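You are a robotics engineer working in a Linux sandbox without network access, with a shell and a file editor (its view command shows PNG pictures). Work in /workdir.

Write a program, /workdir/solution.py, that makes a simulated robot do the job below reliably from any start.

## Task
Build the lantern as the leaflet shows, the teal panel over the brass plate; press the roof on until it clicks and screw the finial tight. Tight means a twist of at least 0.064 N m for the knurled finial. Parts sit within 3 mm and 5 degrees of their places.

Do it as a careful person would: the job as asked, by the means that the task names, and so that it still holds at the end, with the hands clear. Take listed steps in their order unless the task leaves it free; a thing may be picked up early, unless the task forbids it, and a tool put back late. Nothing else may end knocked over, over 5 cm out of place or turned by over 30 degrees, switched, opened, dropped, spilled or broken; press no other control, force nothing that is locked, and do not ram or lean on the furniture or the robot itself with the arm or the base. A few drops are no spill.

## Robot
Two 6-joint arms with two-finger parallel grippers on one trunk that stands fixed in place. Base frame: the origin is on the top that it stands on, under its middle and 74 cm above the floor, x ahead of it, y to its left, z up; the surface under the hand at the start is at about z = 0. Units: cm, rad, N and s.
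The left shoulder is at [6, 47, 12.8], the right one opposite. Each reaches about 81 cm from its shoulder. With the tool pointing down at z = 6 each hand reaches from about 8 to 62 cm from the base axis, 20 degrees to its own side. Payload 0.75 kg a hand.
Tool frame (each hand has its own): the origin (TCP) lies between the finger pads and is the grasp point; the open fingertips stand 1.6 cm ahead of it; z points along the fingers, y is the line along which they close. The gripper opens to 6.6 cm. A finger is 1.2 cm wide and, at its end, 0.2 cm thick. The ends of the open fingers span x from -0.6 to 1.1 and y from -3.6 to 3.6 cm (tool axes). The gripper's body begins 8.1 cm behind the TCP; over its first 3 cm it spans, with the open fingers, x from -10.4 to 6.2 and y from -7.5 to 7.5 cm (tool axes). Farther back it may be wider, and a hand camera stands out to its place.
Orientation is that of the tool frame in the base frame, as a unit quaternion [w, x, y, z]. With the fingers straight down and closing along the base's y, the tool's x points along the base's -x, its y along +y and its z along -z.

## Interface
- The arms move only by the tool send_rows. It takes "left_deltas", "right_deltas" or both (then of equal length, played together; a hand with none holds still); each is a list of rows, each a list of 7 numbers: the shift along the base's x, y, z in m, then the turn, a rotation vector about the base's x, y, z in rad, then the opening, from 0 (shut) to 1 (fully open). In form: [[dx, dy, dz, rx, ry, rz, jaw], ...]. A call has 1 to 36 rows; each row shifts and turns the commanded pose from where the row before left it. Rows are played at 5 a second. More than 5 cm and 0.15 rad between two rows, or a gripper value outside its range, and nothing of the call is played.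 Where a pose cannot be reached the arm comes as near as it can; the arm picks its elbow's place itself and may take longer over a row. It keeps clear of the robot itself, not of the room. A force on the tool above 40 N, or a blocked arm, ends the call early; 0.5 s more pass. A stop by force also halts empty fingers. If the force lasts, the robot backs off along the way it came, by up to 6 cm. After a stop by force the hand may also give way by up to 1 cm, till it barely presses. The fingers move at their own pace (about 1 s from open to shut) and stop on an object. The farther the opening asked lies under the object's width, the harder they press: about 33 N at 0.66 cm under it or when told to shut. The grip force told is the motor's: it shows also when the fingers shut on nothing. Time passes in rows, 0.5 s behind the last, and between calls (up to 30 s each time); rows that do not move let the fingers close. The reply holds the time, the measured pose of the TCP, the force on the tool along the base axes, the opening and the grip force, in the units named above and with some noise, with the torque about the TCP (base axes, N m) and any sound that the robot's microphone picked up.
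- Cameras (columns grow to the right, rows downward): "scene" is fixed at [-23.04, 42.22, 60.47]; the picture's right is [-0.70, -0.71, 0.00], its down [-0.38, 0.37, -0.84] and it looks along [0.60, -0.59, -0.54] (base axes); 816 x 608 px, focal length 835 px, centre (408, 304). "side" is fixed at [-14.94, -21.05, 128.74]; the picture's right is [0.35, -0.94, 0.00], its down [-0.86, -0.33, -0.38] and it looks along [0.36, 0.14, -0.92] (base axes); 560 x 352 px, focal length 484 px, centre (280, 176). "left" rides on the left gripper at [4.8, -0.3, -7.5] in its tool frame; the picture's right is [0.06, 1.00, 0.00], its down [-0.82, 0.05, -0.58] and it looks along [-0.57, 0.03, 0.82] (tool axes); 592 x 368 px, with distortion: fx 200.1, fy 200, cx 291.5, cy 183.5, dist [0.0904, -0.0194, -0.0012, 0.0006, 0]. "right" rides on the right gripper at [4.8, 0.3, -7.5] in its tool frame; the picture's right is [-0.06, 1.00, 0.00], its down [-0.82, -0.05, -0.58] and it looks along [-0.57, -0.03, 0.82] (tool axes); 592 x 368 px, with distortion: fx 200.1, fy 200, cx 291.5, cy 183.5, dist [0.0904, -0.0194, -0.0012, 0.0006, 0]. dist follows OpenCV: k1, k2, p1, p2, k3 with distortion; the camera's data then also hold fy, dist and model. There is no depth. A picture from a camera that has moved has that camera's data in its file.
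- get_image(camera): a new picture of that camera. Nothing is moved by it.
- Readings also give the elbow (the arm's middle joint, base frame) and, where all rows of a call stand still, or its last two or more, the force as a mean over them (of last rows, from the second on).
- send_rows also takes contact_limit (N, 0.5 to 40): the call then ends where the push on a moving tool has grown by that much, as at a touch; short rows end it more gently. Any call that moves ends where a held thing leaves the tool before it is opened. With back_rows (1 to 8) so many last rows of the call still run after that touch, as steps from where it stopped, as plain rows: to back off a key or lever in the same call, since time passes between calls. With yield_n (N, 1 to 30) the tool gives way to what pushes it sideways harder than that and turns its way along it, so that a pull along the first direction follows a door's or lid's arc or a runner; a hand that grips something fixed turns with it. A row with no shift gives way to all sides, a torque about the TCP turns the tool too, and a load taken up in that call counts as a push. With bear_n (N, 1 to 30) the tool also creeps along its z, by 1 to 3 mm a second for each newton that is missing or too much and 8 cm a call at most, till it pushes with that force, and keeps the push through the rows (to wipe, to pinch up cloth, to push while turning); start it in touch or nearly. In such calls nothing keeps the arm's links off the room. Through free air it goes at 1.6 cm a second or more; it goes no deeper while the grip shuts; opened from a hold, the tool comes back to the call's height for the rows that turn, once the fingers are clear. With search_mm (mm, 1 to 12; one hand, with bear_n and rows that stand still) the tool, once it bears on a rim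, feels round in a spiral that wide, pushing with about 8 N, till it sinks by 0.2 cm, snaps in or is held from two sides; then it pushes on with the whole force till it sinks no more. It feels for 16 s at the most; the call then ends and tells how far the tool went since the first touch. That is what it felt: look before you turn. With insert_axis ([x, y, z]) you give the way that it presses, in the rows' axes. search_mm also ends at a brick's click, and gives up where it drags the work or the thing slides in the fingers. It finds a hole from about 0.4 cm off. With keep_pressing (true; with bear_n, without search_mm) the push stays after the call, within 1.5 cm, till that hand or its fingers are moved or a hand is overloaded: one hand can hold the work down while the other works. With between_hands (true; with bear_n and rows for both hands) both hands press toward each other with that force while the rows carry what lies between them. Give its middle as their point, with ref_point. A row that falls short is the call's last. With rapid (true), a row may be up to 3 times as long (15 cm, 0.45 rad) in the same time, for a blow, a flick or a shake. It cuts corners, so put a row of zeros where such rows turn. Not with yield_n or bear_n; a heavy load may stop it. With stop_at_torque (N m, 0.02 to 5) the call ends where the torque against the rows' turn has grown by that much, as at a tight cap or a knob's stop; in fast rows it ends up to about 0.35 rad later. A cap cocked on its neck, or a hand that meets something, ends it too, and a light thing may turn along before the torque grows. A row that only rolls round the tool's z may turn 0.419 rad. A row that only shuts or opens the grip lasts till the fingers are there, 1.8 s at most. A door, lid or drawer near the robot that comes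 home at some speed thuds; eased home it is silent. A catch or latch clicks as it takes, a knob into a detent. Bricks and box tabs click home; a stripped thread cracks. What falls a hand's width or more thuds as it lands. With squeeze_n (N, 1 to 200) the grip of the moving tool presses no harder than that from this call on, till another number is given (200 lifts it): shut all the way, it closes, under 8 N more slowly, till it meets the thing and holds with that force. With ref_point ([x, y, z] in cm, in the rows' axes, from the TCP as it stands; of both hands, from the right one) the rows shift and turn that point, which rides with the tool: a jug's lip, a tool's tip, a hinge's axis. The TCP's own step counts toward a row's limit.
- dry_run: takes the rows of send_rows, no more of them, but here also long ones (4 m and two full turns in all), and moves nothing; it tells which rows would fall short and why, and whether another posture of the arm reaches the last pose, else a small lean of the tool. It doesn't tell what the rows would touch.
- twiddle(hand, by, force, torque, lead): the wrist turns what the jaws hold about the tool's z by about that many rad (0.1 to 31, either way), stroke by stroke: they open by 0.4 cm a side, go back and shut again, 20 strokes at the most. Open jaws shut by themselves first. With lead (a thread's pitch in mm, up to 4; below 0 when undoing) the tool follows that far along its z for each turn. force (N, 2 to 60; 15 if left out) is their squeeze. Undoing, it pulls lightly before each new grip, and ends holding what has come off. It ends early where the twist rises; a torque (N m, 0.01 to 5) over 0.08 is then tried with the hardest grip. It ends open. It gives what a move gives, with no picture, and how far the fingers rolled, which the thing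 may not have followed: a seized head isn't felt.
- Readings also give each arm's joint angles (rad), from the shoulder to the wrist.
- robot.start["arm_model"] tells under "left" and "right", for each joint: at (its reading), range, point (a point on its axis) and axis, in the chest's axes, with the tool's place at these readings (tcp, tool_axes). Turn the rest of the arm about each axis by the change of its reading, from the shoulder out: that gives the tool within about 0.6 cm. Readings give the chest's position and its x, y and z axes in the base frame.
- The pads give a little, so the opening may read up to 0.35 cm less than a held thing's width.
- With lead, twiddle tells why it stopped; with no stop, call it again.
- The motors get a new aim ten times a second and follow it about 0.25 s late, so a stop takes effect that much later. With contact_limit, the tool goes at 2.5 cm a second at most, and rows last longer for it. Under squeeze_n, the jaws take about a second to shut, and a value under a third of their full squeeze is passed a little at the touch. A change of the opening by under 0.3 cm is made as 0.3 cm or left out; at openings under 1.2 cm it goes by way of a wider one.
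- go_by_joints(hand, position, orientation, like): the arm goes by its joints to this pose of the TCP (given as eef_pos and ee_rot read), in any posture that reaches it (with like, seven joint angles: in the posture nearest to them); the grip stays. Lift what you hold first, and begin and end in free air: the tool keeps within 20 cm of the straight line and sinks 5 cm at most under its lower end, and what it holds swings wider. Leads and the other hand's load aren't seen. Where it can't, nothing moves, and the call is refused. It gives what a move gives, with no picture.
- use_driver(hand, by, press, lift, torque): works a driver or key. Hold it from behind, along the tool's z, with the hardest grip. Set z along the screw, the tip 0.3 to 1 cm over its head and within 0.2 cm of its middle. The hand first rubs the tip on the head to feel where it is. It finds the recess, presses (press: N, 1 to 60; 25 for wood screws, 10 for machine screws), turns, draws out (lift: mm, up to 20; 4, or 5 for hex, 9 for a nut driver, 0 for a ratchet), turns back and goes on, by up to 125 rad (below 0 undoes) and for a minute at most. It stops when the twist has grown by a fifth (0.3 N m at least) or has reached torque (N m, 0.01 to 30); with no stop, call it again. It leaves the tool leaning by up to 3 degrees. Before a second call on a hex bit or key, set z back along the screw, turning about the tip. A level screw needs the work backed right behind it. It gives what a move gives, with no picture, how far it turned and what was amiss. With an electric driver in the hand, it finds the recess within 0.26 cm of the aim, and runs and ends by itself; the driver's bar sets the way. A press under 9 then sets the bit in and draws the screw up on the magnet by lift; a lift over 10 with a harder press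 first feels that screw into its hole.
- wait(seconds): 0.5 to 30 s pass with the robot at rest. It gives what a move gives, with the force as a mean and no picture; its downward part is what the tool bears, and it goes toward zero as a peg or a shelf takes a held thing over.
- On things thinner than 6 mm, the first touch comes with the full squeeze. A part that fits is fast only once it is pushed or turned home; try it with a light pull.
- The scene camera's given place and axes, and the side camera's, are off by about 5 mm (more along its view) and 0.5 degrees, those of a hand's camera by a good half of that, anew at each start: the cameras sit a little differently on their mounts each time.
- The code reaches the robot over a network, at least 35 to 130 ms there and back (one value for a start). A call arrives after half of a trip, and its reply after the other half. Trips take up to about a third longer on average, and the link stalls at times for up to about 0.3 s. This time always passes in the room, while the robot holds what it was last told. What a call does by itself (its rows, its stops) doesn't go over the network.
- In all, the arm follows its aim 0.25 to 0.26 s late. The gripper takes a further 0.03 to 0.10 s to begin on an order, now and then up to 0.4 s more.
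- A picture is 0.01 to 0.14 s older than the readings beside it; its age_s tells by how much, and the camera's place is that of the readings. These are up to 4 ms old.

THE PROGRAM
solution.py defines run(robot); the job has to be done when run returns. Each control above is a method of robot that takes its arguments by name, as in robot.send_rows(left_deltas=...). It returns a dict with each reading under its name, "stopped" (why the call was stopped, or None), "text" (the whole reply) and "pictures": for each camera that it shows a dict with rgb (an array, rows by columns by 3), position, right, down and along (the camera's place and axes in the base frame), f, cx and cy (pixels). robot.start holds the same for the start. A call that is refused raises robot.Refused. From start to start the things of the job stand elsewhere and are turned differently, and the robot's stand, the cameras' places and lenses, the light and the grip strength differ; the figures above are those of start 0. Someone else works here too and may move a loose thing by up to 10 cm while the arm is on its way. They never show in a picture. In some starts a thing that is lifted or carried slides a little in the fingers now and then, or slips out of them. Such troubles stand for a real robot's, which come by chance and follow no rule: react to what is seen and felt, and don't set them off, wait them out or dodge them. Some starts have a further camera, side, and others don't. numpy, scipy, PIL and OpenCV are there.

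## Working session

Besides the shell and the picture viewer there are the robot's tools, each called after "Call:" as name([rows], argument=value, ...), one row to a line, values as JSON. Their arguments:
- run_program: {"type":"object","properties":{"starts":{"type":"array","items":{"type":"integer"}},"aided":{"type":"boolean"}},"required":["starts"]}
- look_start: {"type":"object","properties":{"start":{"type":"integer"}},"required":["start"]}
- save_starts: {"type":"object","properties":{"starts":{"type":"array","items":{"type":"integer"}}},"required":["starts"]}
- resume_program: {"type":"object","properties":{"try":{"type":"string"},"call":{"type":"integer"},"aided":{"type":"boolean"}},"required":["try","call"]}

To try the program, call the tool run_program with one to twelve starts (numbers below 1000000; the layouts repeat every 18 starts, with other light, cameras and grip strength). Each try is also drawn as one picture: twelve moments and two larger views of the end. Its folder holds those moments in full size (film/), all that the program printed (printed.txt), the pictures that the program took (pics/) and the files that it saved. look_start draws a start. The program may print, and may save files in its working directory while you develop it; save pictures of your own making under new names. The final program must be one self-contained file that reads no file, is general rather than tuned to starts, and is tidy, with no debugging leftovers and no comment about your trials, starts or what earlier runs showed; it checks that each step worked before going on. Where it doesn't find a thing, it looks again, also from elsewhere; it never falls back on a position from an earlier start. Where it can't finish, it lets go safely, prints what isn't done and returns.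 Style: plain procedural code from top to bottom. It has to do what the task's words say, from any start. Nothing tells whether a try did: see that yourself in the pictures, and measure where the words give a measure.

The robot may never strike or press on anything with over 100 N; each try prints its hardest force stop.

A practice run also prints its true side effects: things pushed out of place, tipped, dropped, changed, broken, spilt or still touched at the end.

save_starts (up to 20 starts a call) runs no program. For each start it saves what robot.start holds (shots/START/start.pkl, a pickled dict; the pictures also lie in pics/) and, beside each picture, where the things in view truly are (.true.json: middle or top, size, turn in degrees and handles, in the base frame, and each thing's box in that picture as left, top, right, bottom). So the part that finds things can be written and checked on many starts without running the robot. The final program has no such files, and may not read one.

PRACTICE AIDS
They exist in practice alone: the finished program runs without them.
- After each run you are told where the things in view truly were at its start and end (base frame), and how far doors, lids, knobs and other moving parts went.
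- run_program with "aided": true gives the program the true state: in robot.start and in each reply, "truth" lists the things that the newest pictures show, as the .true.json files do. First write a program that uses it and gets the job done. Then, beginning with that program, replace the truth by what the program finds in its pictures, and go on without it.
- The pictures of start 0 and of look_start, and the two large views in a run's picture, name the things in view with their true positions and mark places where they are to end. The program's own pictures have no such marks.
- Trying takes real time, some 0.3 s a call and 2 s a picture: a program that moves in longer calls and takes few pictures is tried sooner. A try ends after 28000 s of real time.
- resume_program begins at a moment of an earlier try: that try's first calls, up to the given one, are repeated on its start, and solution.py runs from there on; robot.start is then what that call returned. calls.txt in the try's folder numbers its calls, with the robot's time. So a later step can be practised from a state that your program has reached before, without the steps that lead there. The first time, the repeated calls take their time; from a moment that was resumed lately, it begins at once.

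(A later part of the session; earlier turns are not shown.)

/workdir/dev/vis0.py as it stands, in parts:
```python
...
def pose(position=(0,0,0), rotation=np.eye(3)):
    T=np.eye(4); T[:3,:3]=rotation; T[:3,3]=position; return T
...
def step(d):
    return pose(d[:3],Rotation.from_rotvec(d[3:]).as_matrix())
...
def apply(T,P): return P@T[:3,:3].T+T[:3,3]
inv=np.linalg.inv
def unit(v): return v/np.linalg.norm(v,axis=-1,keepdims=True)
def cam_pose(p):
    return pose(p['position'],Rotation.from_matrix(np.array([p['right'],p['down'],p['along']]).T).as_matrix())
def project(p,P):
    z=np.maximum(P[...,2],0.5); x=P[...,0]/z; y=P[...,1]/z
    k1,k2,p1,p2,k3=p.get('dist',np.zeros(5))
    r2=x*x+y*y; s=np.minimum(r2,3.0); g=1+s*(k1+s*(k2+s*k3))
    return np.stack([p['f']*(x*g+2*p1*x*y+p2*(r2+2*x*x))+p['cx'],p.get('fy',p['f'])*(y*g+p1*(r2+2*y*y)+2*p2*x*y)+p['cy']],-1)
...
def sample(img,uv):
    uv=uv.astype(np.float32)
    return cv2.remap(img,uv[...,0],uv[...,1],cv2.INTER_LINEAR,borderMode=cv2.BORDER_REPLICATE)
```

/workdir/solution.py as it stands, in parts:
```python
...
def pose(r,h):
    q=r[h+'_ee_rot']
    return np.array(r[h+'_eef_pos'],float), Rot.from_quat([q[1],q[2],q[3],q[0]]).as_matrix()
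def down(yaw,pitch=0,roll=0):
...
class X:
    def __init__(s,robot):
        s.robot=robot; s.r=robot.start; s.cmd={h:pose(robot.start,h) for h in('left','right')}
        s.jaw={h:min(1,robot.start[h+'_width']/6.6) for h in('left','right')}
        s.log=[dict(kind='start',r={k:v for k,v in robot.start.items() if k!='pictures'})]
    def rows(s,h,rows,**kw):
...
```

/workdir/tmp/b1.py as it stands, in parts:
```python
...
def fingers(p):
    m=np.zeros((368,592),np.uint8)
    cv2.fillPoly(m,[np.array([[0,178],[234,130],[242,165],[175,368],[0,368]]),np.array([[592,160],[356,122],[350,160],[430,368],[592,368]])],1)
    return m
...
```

View /workdir/tmp/b.png

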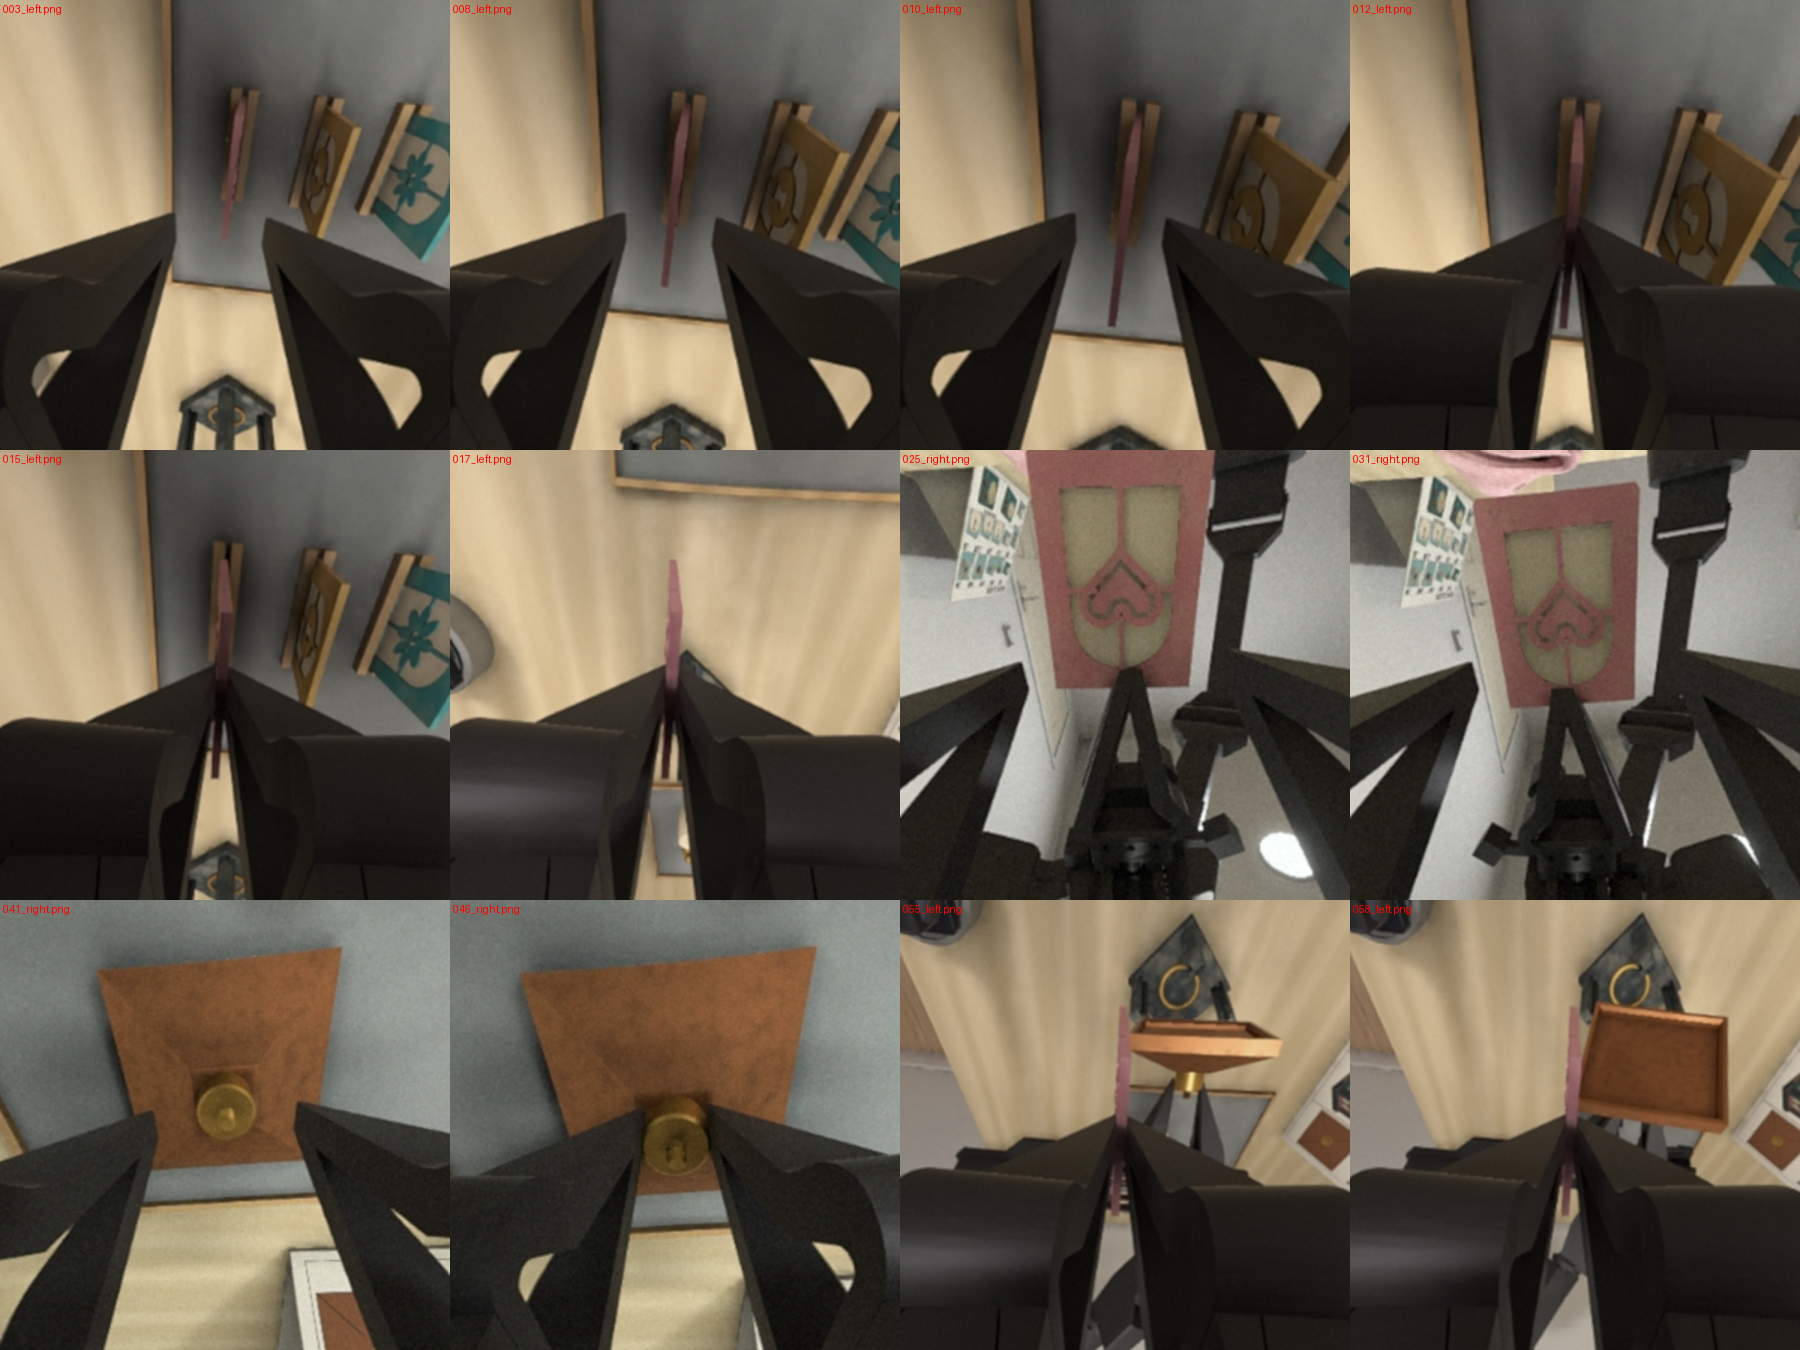

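```bash
cd /workdir
cat > tmp/c1.py <<'E'
import sys;sys.path.insert(0,'dev');sys.path.insert(0,'tmp')
from vis0 import *
import pickle
from scipy.optimize import least_squares
np.set_printoptions(precision=3,suppress=True,linewidth=200)
def tool(r,h):
    q=r[h+'_ee_rot'];return pose(r[h+'_eef_pos'],Rotation.from_quat([*q[1:],q[0]]).as_matrix())
V=[]
for s in range(18):
    d=pickle.load(open(f'shots/{s}/start.pkl','rb'))
    for h in('left','right'):
        V.append(dict(p=d['pictures'][h],w=d[h+'_width'],M=inv(tool(d,h))@cam_pose(d['pictures'][h]),h=h,key=(s,h)))
L=pickle.load(open('runs/004_start9/log.pkl','rb'))
for e in L[-14:]:
    if e['kind']=='pic' and e['c']=='right' and e['r']['right_width']>1:V.append(dict(p=e['pic'],w=e['r']['right_width'],M=V[19]['M'],h='right',key=(9,'right')))
for h in('left','right'):print(np.mean([v['M'] for v in V if v['h']==h],0),np.std([v['M'] for v in V if v['h']==h],0).max())
# segments: ridge (outer near), tip edge, inner far
def segs(g,w,sd):
    x0,x1,z,a1,t1,a2,t2,y0=g
    A=np.array([x1,w/2+y0,z]);Ao=A+[0,0.2,0];B=np.array([x0,w/2+y0,z])
    R=Ao+[a1,t1,-2];I=B+[-a2,t2,-2]
    P=[];T=[]
    for a,b,n,lo,hi in[(R,Ao,14,0,0.9),(A,B,6,0.2,0.8),(B,I,14,0.1,1)]:
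        for s in np.linspace(lo,hi,n):P.append(a+s*(b-a));T.append(unit(b-a))
    return np.array(P)*[1,sd,1],np.array(T)*[1,sd,1]
def meas(v,g,X,Rg):
    p=v['p'];out=[]
    Lm=p['rgb'].astype(np.float32)@np.float32([.4,.4,.2])
    for sd in(-1,1):
        P,T=segs(g,v['w'],sd)
        uv=project(p,apply(X,P));t=unit(project(p,apply(X,P+T*.01))-uv);m=t[:,::-1]*[1,-1]*-sd
        s=np.arange(-Rg-3,Rg+3.01,0.25)
        prof=sum(sample(Lm,uv[:,None]+s[None,:,None]*m[:,None]+e*t[:,None]) for e in(-1,0,1))/3
        gr=gaussian_filter1d(prof,3,axis=1,order=1)*4
        sc=gr*(abs(s)<=Rg)/(np.maximum.accumulate(prof,1)*0+np.roll(prof,10,1)+10)
        i=sc.argmax(1);ar=np.arange(len(i))
        for _ in range(4): i=np.clip(i+(gr[ar,i+1]>gr[ar,i])-1*(gr[ar,i-1]>gr[ar,i]),1,len(s)-2)
        a,b,c=gr[ar,i-1],gr[ar,i],gr[ar,i+1]
        r=s[i]+0.25*np.clip(0.5*(a-c)/np.minimum(a-2*b+c,-1e-6),-1,1)
        out.append((uv+r[:,None]*m,m,np.clip(b/12,0,1)))
    return [np.concatenate(x) for x in zip(*out)]
g=np.array([-0.6,0.6,1.6,0.45,0.9,0.45,0.1,0])
keys=sorted({v['key'] for v in V});D=np.zeros((len(keys),6))
def res(x,Ms):
    g=x[:8];D=x[8:].reshape(-1,6);o=[]
    for v,(uv,m,w) in zip(V,Ms):
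        X=inv(v['M']@step(D[keys.index(v['key'])]))
        P=np.vstack([segs(g,v['w'],sd)[0] for sd in(-1,1)])
        o.append(((project(v['p'],apply(X,P))-uv)*m).sum(1)*w/0.3)
    return np.concatenate(o+[(D/[.17,.17,.17,.004,.004,.004]).ravel(),[g[7]/0.02,(g[0]+0.6)/.05,(g[1]-0.6)/.05,(g[2]-1.6)/0.05]])
for Rg in(12,8,4,2):
    Ms=[meas(v,g,inv(v['M']@step(D[keys.index(v['key'])])),Rg) for v in V]
    S=np.zeros((len(V)*68+D.size+4,8+D.size),bool);S[:,:8]=1
    for i,v in enumerate(V):k=keys.index(v['key']);S[i*68:i*68+68,8+6*k:14+6*k]=1
    S[len(V)*68:-4,8:]=np.eye(D.size)
    r=least_squares(res,np.r_[g,D.ravel()],args=(Ms,),loss='soft_l1',f_scale=1.5,jac_sparsity=S,max_nfev=25,x_scale=np.r_[np.ones(8)*.1,np.tile([.1,.1,.1,.004,.004,.004],len(keys))])
    g=r.x[:8];D=r.x[8:].reshape(-1,6);print(g,np.median(abs(r.fun[:len(V)*68]))*0.3)
print(D.mean(0),D.std(0),abs(D).max(0))
print(np.median(r.fun[:len(V)*68].reshape(len(V),2,34),0)*.3)
E
python3 tmp/c1.py; stat -c '%y %n' runs/007_start9/solution.py runs/007_start9/film.png runs/007_start9/pics/000_left.png runs/007_start9/log.pkl
```

```text
[[ 0.06  -0.817 -0.574  4.75 ]
 [ 0.998  0.049  0.035 -0.298]
 [-0.    -0.575  0.818 -7.451]
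 [ 0.     0.     0.     1.   ]] 0.06431645401770715
[[-0.06  -0.817 -0.574  4.738]
 [ 0.998 -0.049 -0.035  0.292]
 [ 0.001 -0.575  0.818 -7.589]
 [ 0.     0.     0.     1.   ]] 0.0797178075753092
[-0.282  0.722  1.631  0.412  0.811  0.758  0.217  0.013] 0.08467407866386002
[-0.239  0.742  1.619  0.406  0.842  0.754  0.217 -0.008] 0.067107177936034
[-0.245  0.736  1.624  0.41   0.831  0.719  0.199 -0.008] 0.06430707321424473
[-0.25   0.732  1.63   0.411  0.828  0.718  0.198 -0.006] 0.06168039896481335
[ 0.008  0.052  0.06  -0.     0.     0.001] [0.169 0.143 0.397 0.002 0.003 0.003] [0.418 0.336 0.902 0.005 0.005 0.008]
[[-0.011 -0.015  0.011  0.004 -0.008  0.025  0.014 -0.009 -0.003  0.018  0.042 -0.016  0.011  0.019  0.031 -0.014  0.006  0.007 -0.016 -0.002  0.008 -0.     0.017  0.027  0.012  0.035 -0.008 -0.018
   0.017  0.041  0.011  0.001 -0.023 -0.011]
 [ 0.002  0.001  0.002 -0.01   0.015 -0.016  0.016  0.011 -0.013 -0.003 -0.016 -0.023  0.015  0.018  0.049  0.043  0.032  0.011 -0.008 -0.014 -0.003 -0.027  0.016  0.003 -0.021 -0.02   0.013 -0.011
  -0.036 -0.031  0.025  0.018  0.037  0.016]]
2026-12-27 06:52:44.272946451 +0000 runs/007_start9/solution.py
1970-01-01 00:00:00.000000000 +0000 runs/007_start9/film.png
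1970-01-01 00:00:00.000000000 +0000 runs/007_start9/pics/000_left.png
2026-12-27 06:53:28.116407828 +0000 runs/007_start9/log.pkl
```

```bash
cd /workdir
cat > dev/p1_geo.py <<'E'
import cv2
import numpy as np
from scipy.ndimage import gaussian_filter1d, maximum_filter
from scipy.spatial import ConvexHull
from scipy.spatial.transform import Rotation

inv = np.linalg.inv
norm = np.linalg.norm


class Trouble(Exception):
    """A step that can't be finished."""


# ---------------------------------------------------------------- poses (4 x 4, cm)

def pose(position=(0, 0, 0), rotation=np.eye(3)):
    T = np.eye(4)
    T[:3, :3], T[:3, 3] = rotation, position
    return T


def shift(x=0.0, y=0.0, z=0.0):
    return pose((x, y, z))


def turn(x=0.0, y=0.0, z=0.0):
    """A pure turn by a rotation vector in degrees."""
    return pose(rotation=Rotation.from_rotvec([x, y, z], degrees=True).as_matrix())


def step(d):
    """The pose of a shift d[:3] and a rotation vector d[3:6]."""
    return pose(d[:3], Rotation.from_rotvec(d[3:6]).as_matrix())


def gap(A, B):
    """Shift and rotation vector from A to B, in A's axes."""
    D = inv(A) @ B
    return np.r_[D[:3, 3], Rotation.from_matrix(D[:3, :3]).as_rotvec()]


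def world_gap(A, B):
    """Shift and rotation vector from A to B, in the base's axes."""
    return np.r_[B[:3, 3] - A[:3, 3], Rotation.from_matrix(B[:3, :3] @ A[:3, :3].T).as_rotvec()]


def apply(T, points):
    return np.asarray(points, float) @ T[:3, :3].T + T[:3, 3]


def unit(v):
    return v / np.maximum(norm(v, axis=-1, keepdims=True), 1e-9)


def wrap(angle, period=360.0):
    return (angle + period / 2) % period - period / 2


def yaw_of(T):
    return np.degrees(np.arctan2(T[1, 0], T[0, 0]))


def tilt_of(T):
    return np.degrees(np.arccos(np.clip(T[2, 2], -1, 1)))


def upright(x, y, z, yaw=0.0):
    return shift(x, y, z) @ turn(z=yaw)


def pointing_down(x, y, z, yaw=0.0):
    """A tool pose with the fingers straight down; at yaw 0 its camera looks away from the robot."""
    return upright(x, y, z, yaw) @ turn(y=180)


E
cat > dev/p2_arm.py <<'E'
# ---------------------------------------------------------------- the arms

JOINTS = [0, 1, 3, 4, 5, 6]
SLACK = np.array([1.5, 13.0, 6.0, 3.0, 3.0, 2.0]) / 1000    # how far each joint trails its aim, rad
FULL_OPENING = 6.6
NOW = {}        # the robot and its latest readings
ARM = {}        # for each hand: its kinematics, calibration and load


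def set_up_arms(robot):
    NOW.clear()
    NOW.update(robot=robot, reading=robot.start)
    chest = pose(robot.start["chest position"], Rotation.from_matrix(np.array(robot.start["chest axes"]).T).as_matrix())
    for hand in ("left", "right"):
        model = robot.start["arm_model"][hand]
        ARM[hand] = dict(
            at=np.array(model["at"])[JOINTS], range=np.array(model["range"])[JOINTS],
            points=apply(chest, np.array(model["point"])[JOINTS]),
            axes=unit(np.array(model["axis"])[JOINTS] @ chest[:3, :3].T),
            tool=chest @ pose(model["tcp"], Rotation.from_matrix(np.array(model["tool_axes"]).T).as_matrix()),
            offset=np.zeros(6), doubt=np.diag(np.radians([0.5, 1.5, 1.5, 1.5, 1.5, 0.5]) ** 2),
            opening=robot.start[hand + "_width"], load=None)


def forward(hand, q):
    """The tool's pose at the joint angles q, and its Jacobian."""
    arm, T, axes, points = ARM[hand], np.eye(4), [], []
    for axis, point, angle in zip(arm["axes"], arm["points"], q - arm["at"]):
        axes.append(T[:3, :3] @ axis)
        points.append(apply(T, point))
        R = cv2.Rodrigues(axis * angle)[0]
        T = T @ pose(point - R @ point, R)
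    T = T @ arm["tool"]
    return T, np.vstack([np.cross(axes, T[:3, 3] - np.array(points)).T, np.transpose(axes)])


def inverse(hand, goal, q):
    """The joint angles near q that put the tool at goal, or None."""
    q = q.copy()
    for _ in range(40):
        T, jacobian = forward(hand, q)
        error = world_gap(T, goal)
        if abs(error).max() < 1e-4:
            return q
        change = np.linalg.lstsq(jacobian, error, rcond=None)[0]
        q += change * min(1.0, 0.3 / max(abs(change[:5]).max(), 1e-9))
    return None


def joints(hand):
    """The true joint angles: the readings with the offsets that the pictures have shown."""
    return np.array(NOW["reading"][hand + "_joint angles"])[JOINTS] + ARM[hand]["offset"]


def tool(hand):
    return forward(hand, joints(hand))[0]


def posture(hand, goal):
    """The joint angles for goal if it is well within the arm's reach, else None."""
    arm, seed = ARM[hand], joints(hand)
    seed[1:5] = 0.2, 1.2, 0.0, 1.7
    seed[5] += np.sign(arm["axes"][5][2]) * np.radians(wrap(yaw_of(goal) - yaw_of(forward(hand, seed)[0])))
    q = inverse(hand, goal, seed)
    if q is None:
        return None
    q[5] = wrap(q[5], 2 * np.pi)
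    read = q - arm["offset"]
    inside = (read > arm["range"][:, 0] + 0.08).all() and (read < arm["range"][:, 1] - 0.08).all()
    return q if inside and q[2] > 0.3 else None


def send(hand, steps, **options):
    """Play rows of [shift in cm, rotation vector] with the hand's present opening."""
    jaw = min(1.0, ARM[hand]["opening"] / FULL_OPENING)
    rows = [[*(float(v) / 100 for v in s[:3]), *(float(v) for v in s[3:]), jaw] for s in steps]
    for first in range(0, len(rows), 36):
        NOW["reading"] = NOW["robot"].send_rows(**{hand + "_deltas": rows[first:first + 36]}, **options)
        if NOW["reading"]["stopped"]:
            break
    return NOW["reading"]["stopped"]


def move(hand, *goals, pace=3.0):
    """Go through the goals in straight lines, at most pace cm a row. Gives the reason of a stop, or None.

    Each joint is aimed ahead by its slack while it turns, and eased back at the end.
    """
    path = [joints(hand)]
    for goal in goals:
        first, last = path[-1], posture(hand, goal)
        if last is None:
            raise Trouble(f"the {hand} arm doesn't reach {np.round(goal[:3, 3], 1)}")
        start = forward(hand, first)[0]
        way = goal[:3, 3] - start[:3, 3]
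        angle = max(norm(world_gap(start, goal)[3:]), abs(last[5] - first[5]) - abs(last[0] - first[0]))
        count = int(np.ceil(max(norm(way) / pace, angle / 0.1, 1)))
        for s in np.arange(1, count + 1) / count:
            q = first + s * (last - first)
            straight = inverse(hand, pose(start[:3, 3] + s * way, forward(hand, q)[0][:3, :3]), q)
            path.append(q if straight is None else straight)
    aims, lead, anchor = [path[0]], np.zeros(6), path[0]
    for q in path[1:]:
        moving = abs(q - anchor) > 0.0007
        lead = np.where(moving, np.sign(q - anchor) * SLACK, lead)
        anchor = np.where(moving, q, anchor)
        aims.append(q + lead)
    aims += [aims[-1], path[-1]]
    poses = [forward(hand, q - ARM[hand]["offset"])[0] for q in aims]
    steps = []
    for A, B in zip(poses, poses[1:]):
        whole = world_gap(A, B)
        parts = int(max(norm(whole[:3]) / 4.9, norm(whole[3:]) / 0.148)) + 1
        steps += [whole / parts] * parts
    return send(hand, steps)


def settle(hand, goal, within=0.08, tries=4, pace=3.0):
    """Go to goal and correct what the readings show to be left."""
    for _ in range(tries):
        stopped = move(hand, goal, pace=pace)
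        error = world_gap(tool(hand), goal)
        if stopped or (norm(error[:2]) < within and abs(error[2]) < 2 * within and norm(error[3:]) < within / 10):
            break
    return stopped


def set_opening(hand, opening, **options):
    """Open or shut the fingers; gives the width that they come to."""
    ARM[hand]["opening"] = opening
    send(hand, [np.zeros(6)] * 2, **options)
    return NOW["reading"][hand + "_width"]


E
cat > dev/logger.py <<'E'


# ---- practice logger (not part of the final program)
import pickle as _pk, time as _tm, traceback as _tb
LOG = []
def note(**k):
    LOG.append(dict(kind='note', **k))
class _Logged:
    def __init__(s, r):
        s._r = r; s.start = r.start; s.Refused = r.Refused; s.n = 0
        LOG.append(dict(kind='start', r=r.start))
    def __getattr__(s, name):
        def call(**k):
            r = getattr(s._r, name)(**k); s.n += 1
            rr = dict(r)
            if name == 'get_image':
                rr['pictures'] = {c: {**p, 'rgb': cv2.imencode('.png', p['rgb'])[1]} for c, p in r['pictures'].items()}
            LOG.append(dict(kind=name, args=k, r=rr, n=s.n, arm={h: {a: np.copy(b) if isinstance(b, np.ndarray) else b for a, b in ARM[h].items() if a in ('offset', 'mount', 'opening')} for h in ARM}))
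            if r.get('stopped'): print('   [call %d %s stopped: %s]' % (s.n, name, r['stopped']))
            for l in r['text'].split('\n'):
                if name != 'get_image' and not l.startswith(('left', 'right', 't:', 'chest')): print('   [call %d: %s]' % (s.n, l))
            return r
        return call
_run = run
def run(robot):
    t0 = _tm.time()
    try:
        _run(_Logged(robot))
    except Exception:
        _tb.print_exc(file=__import__('sys').stdout)
    finally:
        print('real %.0f s, cpu %.0f s' % (_tm.time() - t0, _tm.process_time()))
        _pk.dump(LOG, open('log.pkl', 'wb'))
E
cat > dev/e6.py <<'E'
def run(robot):
    set_up_arms(robot)
    T={t['name']:t for t in robot.start['truth']}
    def th(n): return [t for k,t in T.items() if n in k][0]
    def go(h,x,y,z,yaw,pic=True,n=1):
        g=pointing_down(x,y,z,yaw)
        if posture(h,g) is None: print('unreachable',h,x,y,z); return
        out=[]
        for i in range(n):
            move(h,g); e=world_gap(g,tool(h)); out.append('%5.2f %5.2f %5.2f %4.1f'%(*e[:3],np.degrees(norm(e[3:]))))
        print(h[0],' | '.join(out))
        if pic: robot.get_image(camera=h)
    f=th('frame')['centre']
    go('right',24,-32,24,0,False)
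    go('left',30,8,22,0)
    go('left',f[0]-2,f[1]+6,13,0,n=3)
    go('left',f[0]-4,f[1]+8,16,-90)
    p=th('panel tray')['centre']
    go('left',35,22,22,-90)
    for nm in('brown','gold'):
        c=th(nm+' lantern');go('left',*c['centre'][:2],12.5,c['yaw'],n=3)
    go('left',24,32,24,0,False)
    robot.get_image(camera='scene')
    go('right',30,-8,22,0)
    go('right',f[0]-1,f[1]-3,14,45,n=3)
    go('right',32,-28,22,0)
    for nm,z in(('roof',9),('candle',10),('finial',9)):
        c=th(nm);go('right',*c['centre'][:2],z+4,0,False);go('right',*c['centre'][:2],z,0,n=2);go('right',*c['centre'][:2],z+4,0,False)
E
cat dev/p1_geo.py dev/p2_arm.py dev/e6.py dev/logger.py > solution.py
```

```text
(no output)
```

Call:
run_program(starts=[0], aided=true)

```text
start 0: the program ran to its end; ended at 62 s after 44 calls; force stops 0; side effects: none; picture: runs/008_start0/film.png
truly, at the start (base frame, cm): lantern frame middle [26.9, -8.7, 4.8], turned 23.0 degrees; teal lantern panel middle [36.8, 16.6, 4.5], turned -98.0 degrees; pink lantern panel middle [26.6, 18.0, 4.5], turned -98.0 degrees; brown lantern panel middle [41.5, 15.9, 4.5], turned -98.0 degrees; gold lantern panel middle [31.6, 17.3, 4.5], turned -98.0 degrees; battery candle middle [27.1, -28.5, 3.9], turned -86.0 degrees; lantern roof middle [37.5, -34.9, 3.2], turned -86.0 degrees; knurled finial middle [27.1, -37.5, 2.1], turned -86.0 degrees; panel tray middle [34.2, 16.9, 0.9], turned -98.0 degrees; lantern tray middle [32.9, -34.1, 0.6], turned -86.0 degrees; fretwork lantern leaflet middle [59.8, -5.7, 13.3], turned -90.0 degrees; pink t-shirt middle [31.5, 50.7, 2.2], its own corners (two of the hem, then the upper outer ends) [[33.8, 45.7, 0.3], [30.9, 51.1, 0.2], [37.7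, 54.0, 0.1], [20.0, 46.3, 0.2]], the middle of its top edge [28.0, 55.2, 0.2], 22% lying open
truly, at the end (base frame, cm): lantern frame middle [26.9, -8.7, 4.8], turned 23.0 degrees; teal lantern panel middle [36.8, 16.6, 4.5], turned -98.0 degrees; pink lantern panel middle [26.6, 18.0, 4.5], turned -98.0 degrees; brown lantern panel middle [41.5, 15.9, 4.5], turned -98.0 degrees; gold lantern panel middle [31.6, 17.3, 4.5], turned -98.0 degrees; battery candle middle [27.1, -28.5, 3.9], turned -86.0 degrees; lantern roof middle [37.5, -34.9, 3.2], turned -86.0 degrees; knurled finial middle [27.1, -37.5, 2.1], turned -86.0 degrees; lantern tray middle [32.9, -34.1, 0.6], turned -86.0 degrees; panel tray middle [34.2, 16.9, 0.9], turned -98.0 degrees; pink t-shirt middle [31.5, 50.7, 2.2], its own corners (two of the hem, then the upper outer ends) [[33.8, 45.7, 0.3], [30.9, 51.1, 0.2], [37.7, 54.0, 0.1], [20.0, 46.3, 0.2]], the middle of its top edge [28.0, 55.2, 0.2], 22% lying open
r -0.07 -0.06  0.41  0.4
l -0.06  0.09 -0.14  0.3
l -0.13  0.12  0.01  0.2 | -0.09  0.01  0.15  0.2 |  0.14 -0.04 -0.16  0.4
l  0.25 -0.09 -0.90  2.1
l  0.07 -0.11  0.91  1.2
l -0.32  0.26  0.07  0.2 | -0.01  0.02  0.12  0.2 |  0.04 -0.18 -0.15  0.3
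l  0.06  0.04 -0.08  0.5 |  0.02  0.09 -0.09  0.2 | -0.04 -0.02  0.07  0.2
l -0.05 -0.06  0.62  1.7
r -0.06 -0.07 -0.54  0.6
r -0.06  0.18 -0.39  1.4 |  0.07 -0.04  0.01  0.4 | -0.07 -0.09  0.12  0.3
r  0.06  0.07  0.26  0.4
r -0.13 -0.11  0.39  0.4
r  0.03 -0.04  0.10  0.3 | -0.03  0.08 -0.04  0.2
r -0.05 -0.04 -0.48  1.0
r  0.13 -0.00  0.52  0.5
r -0.14  0.03  0.08  0.5 | -0.02 -0.13 -0.17  0.1
r  0.07 -0.05 -0.28  0.6
r  0.06  0.19  0.37  0.7
r -0.07 -0.06  0.19  0.3 |  0.08 -0.01 -0.09  0.1
r -0.06 -0.09 -0.27  0.7
real 26 s, cpu 2 s
```

```bash
cd /workdir; cat > dev/lg.py <<'E'
# helpers to load practice logs
import pickle,glob,sys,types,numpy as np,cv2
np.set_printoptions(precision=2,suppress=True,linewidth=220)
def rundir(n): 
    return sorted(glob.glob('/workdir/runs/*'))[n] if n<0 else glob.glob('/workdir/runs/%03d_*'%n)[0]
def load(n):
    L=pickle.load(open(rundir(n)+'/log.pkl','rb'));last=L[0]['r']
    for e in L:
        if e['kind']=='get_image':
            for c,p in e['r']['pictures'].items(): p['rgb']=cv2.imdecode(p['rgb'],-1); e['c']=c; e['p']=p
            e['reading']=last
        elif 'r' in e and 't' in e['r']: last=e['r']
    return L
class Fake:
    def __init__(s,start): s.start=start
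def src(*names):
    return ''.join(open('/workdir/dev/'+n).read() for n in names)
def grid(ims,cols,out):
    h=max(i.shape[0] for i in ims);w=max(i.shape[1] for i in ims)
    M=np.zeros((h*((len(ims)+cols-1)//cols),w*cols,3),np.uint8)
    for k,i in enumerate(ims): M[k//cols*h:k//cols*h+i.shape[0],k%cols*w:k%cols*w+i.shape[1]]=i if i.ndim==3 else i[...,None]
    cv2.imwrite(out,M[...,::-1])
E
cat > tmp/a4.py <<'E'
import sys;sys.path.insert(0,'dev')
from lg import *
exec(src('p1_geo.py','p2_arm.py'))
L=load(int(sys.argv[1]));set_up_arms(Fake(L[0]['r']))
rq=lambda r,h:np.array(r[h+'_joint angles'])[JOINTS]
for h in('left','right'):
    q=rq(L[0]['r'],h);T=forward(h,q)[0];qa=q.copy()
    for e in L:
        if e['kind']!='send_rows' or h+'_deltas' not in e['args']:continue
        A=[]
        for x in e['args'][h+'_deltas']:
            T=pose(T[:3,3]+np.array(x[:3])*100,Rotation.from_rotvec(x[3:6]).as_matrix()@T[:3,:3]);qa=inverse(h,T,qa);A.append(qa)
        q1=rq(e['r'],h)
        f=lambda v:' '.join('%5d'%x for x in np.round(v*1e3))
        print(h[0],e['n'],len(A),'dq',f(q1-q),'| lastlead',f(A[-2]-A[-1]) if len(A)>1 else '','| lag',f(qa-q1),e['r'][h+'_contact_force']);q=q1
E
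python3 tmp/a4.py 8
```

```text
l 2 5 dq   124    86    -9    -3   -86   128 | lastlead     2    13    -6     0    -3     2 | lag    -2     3    -9     4     3    -5 [-1.5, 3.5, -1.5]
l 4 7 dq   189   307  -213     1   -96   185 | lastlead     2    13    -6     3    -3     2 | lag    -4     9   -20     6     7    -7 [-5.7, 14.6, -3.6]
l 5 3 dq     0     3   -10     0     4     0 | lastlead    -1    13    -6     3     3    -2 | lag    -7    13   -22     9     7    -8 [-6.1, 15.0, -4.8]
l 6 3 dq    -7     7    -2     9    -4    -5 | lastlead    -1    13    -6     3     0    -2 | lag    -2    10   -22     2    11    -5 [-4.3, 11.0, -4.0]
l 8 18 dq    17   -87    77    10    44 -1552 | lastlead     1   -13     6    -3     3    -2 | lag     9   -24     7   -16   -13     3 [6.4, -14.2, 3.4]
l 10 11 dq  -517  -499   492     2   -28  -524 | lastlead    -2   -13     5    -3     3    -2 | lag    13   -27    30   -19   -35    11 [2.1, -3.3, -0.1]
l 12 7 dq    16   323  -117   -16  -204  -120 | lastlead     1    13    -6    -3    -3    -2 | lag    10   -15    21   -19   -40    12 [-1.3, 1.3, -0.5]
l 13 3 dq     2    12   -21    -6     7     3 | lastlead     1    13    -6    -3     3     2 | lag     9   -12    21   -17   -41    11 [-1.6, 2.3, 0.9]
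l 14 3 dq     0     7    -2     6    -6    -1 | lastlead    -2    13    -6     3     0    -2 | lag     8   -15    22   -20   -35    10 [-4.9, 4.0, -3.2]
l 16 6 dq   138  -260   386    -5  -115   134 | lastlead     2   -13     6    -3    -3     2 | lag    12   -18    19   -24   -34    23 [2.0, -2.0, -2.9]
l 17 3 dq     0    -5     7     0    -7     7 | lastlead     2   -13     6     3    -3     2 | lag    14   -19    17   -23   -34    22 [5.0, -4.8, 0.6]
l 18 3 dq     3    -4     0     0    -2     2 | lastlead     2   -13    -6     3     0    -2 | lag    12   -16    15   -21   -32    19 [5.4, -4.7, 1.3]
l 20 20 dq  -143  -555   190   -22   383  1560 | lastlead    -1   -13     6     3     3     2 | lag     8     8     8    -8   -11    12 [1.3, -2.0, -0.1]
r 1 8 dq  -179  -550   688     0  -153  -182 | lastlead    -1   -13     6     0    -3    -2 | lag     0     5    10     1   -12     5 [2.7, 3.2, 3.5]
r 22 11 dq   326   771  -798    -3    40   330 | lastlead     1    13    -6    -3     3     2 | lag    -2     8   -17     5     7     1 [-2.9, -5.1, -3.4]
r 24 10 dq    30  -152   487    24  -330  -755 | lastlead     1   -13     6     3    -3    -2 | lag     4    -9    -5   -16     2     7 [6.4, 11.1, 1.7]
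r 25 3 dq     7   -15     7   -26    -4     7 | lastlead     2   -13     6    -3    -3     2 | lag     4   -11    -2   -11    -2     7 [3.1, 5.2, -0.8]
r 26 3 dq     0    -9     9     5    -7     0 | lastlead     0   -13     6     3    -3     0 | lag     3    -3    -8   -11     2     8 [0.3, 2.0, -2.7]
r 28 10 dq  -423  -302    96    -5   206   363 | lastlead    -1   -13    -6     0     3     2 | lag     4     3    -7    -8     3     8 [2.7, 2.4, -1.2]
r 30 7 dq  -272    93   197     8  -291  -269 | lastlead    -2    13     6     3    -3    -2 | lag     8    13    -6   -10    -5    11 [3.5, 0.8, 1.7]
r 31 4 dq     2    62    80    -3  -140    -4 | lastlead     1    13     6    -3    -3     0 | lag     9    17    -7   -10    -4    17 [0.8, -0.3, 2.0]
r 32 3 dq     3     4     0     2     0     9 | lastlead     1    13     0     0     0     2 | lag     7    16    -8   -12    -3    12 [-2.1, -1.3, -0.3]
r 34 4 dq    -1   -40   -80    -4   135    -9 | lastlead    -1   -13    -6    -3     3    -2 | lag     6     1    -7    -9    -5    15 [2.0, 1.9, -2.0]
r 35 7 dq   352  -213   162    -1    28   362 | lastlead     2   -13     6     3     3     2 | lag     7    11     2    -9   -13    12 [4.2, 2.3, 2.1]
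r 36 4 dq     7    52   107     0  -159     5 | lastlead     0    13     6     3    -3    -2 | lag     0    22    -6    -6    -8     5 [-2.5, -1.2, -0.8]
r 37 3 dq    -9     9     0     3     0   -11 | lastlead    -1    13    -6     3     3    -2 | lag     3    21   -12    -5    -4     7 [-2.7, -4.1, -2.4]
r 39 4 dq     0   -44   -96     0   148     0 | lastlead     1   -13    -6     0     3     2 | lag     6    10   -10    -4    -4     8 [-0.3, 0.2, -4.2]
r 40 5 dq  -295  -171   167     9   -14  -300 | lastlead    -1   -13     6     0    -3    -2 | lag    11    15     1   -12   -12    17 [1.8, 2.4, 0.9]
r 41 4 dq     0    58   103    -9  -157     2 | lastlead     0    13     6    -3    -3     2 | lag    12    27    -2   -12   -17    22 [-2.4, -0.6, 0.7]
r 42 3 dq    -1    12     0     0   -10     2 | lastlead     0    13    -6     0    -3     2 | lag    13    25    -4   -12   -10    23 [-0.7, 0.2, 0.0]
r 44 4 dq     1   -56   -92    -2   162     0 | lastlead     2   -13    -6     0     3     2 | lag    14    14    -4    -8   -11    22 [2.3, 0.4, -2.7]
```

```bash
cd /workdir; ls dev tmp runs; wc -l dev/*.py
```

```text
dev:
base.py
e2.py
e3.py
e4.py
e5.py
e6.py
kin0.py
lg.py
logger.py
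p1_geo.py
p2_arm.py
vis0.py

runs:
002_start2
003_start2
004_start9
005_start10
006_start10
007_start9
008_start0

tmp:
V.pkl
a.png
a1.py
a2.py
a3.py
a4.py
b.png
b1.py
b2.py
c1.py
crop.py
m0.png
m1.png
m2.png
mont.py
   39 dev/base.py
   19 dev/e2.py
   25 dev/e3.py
   21 dev/e4.py
   38 dev/e5.py
   28 dev/e6.py
   28 dev/kin0.py
   22 dev/lg.py
   33 dev/logger.py
   76 dev/p1_geo.py
  134 dev/p2_arm.py
   47 dev/vis0.py
  510 total
```

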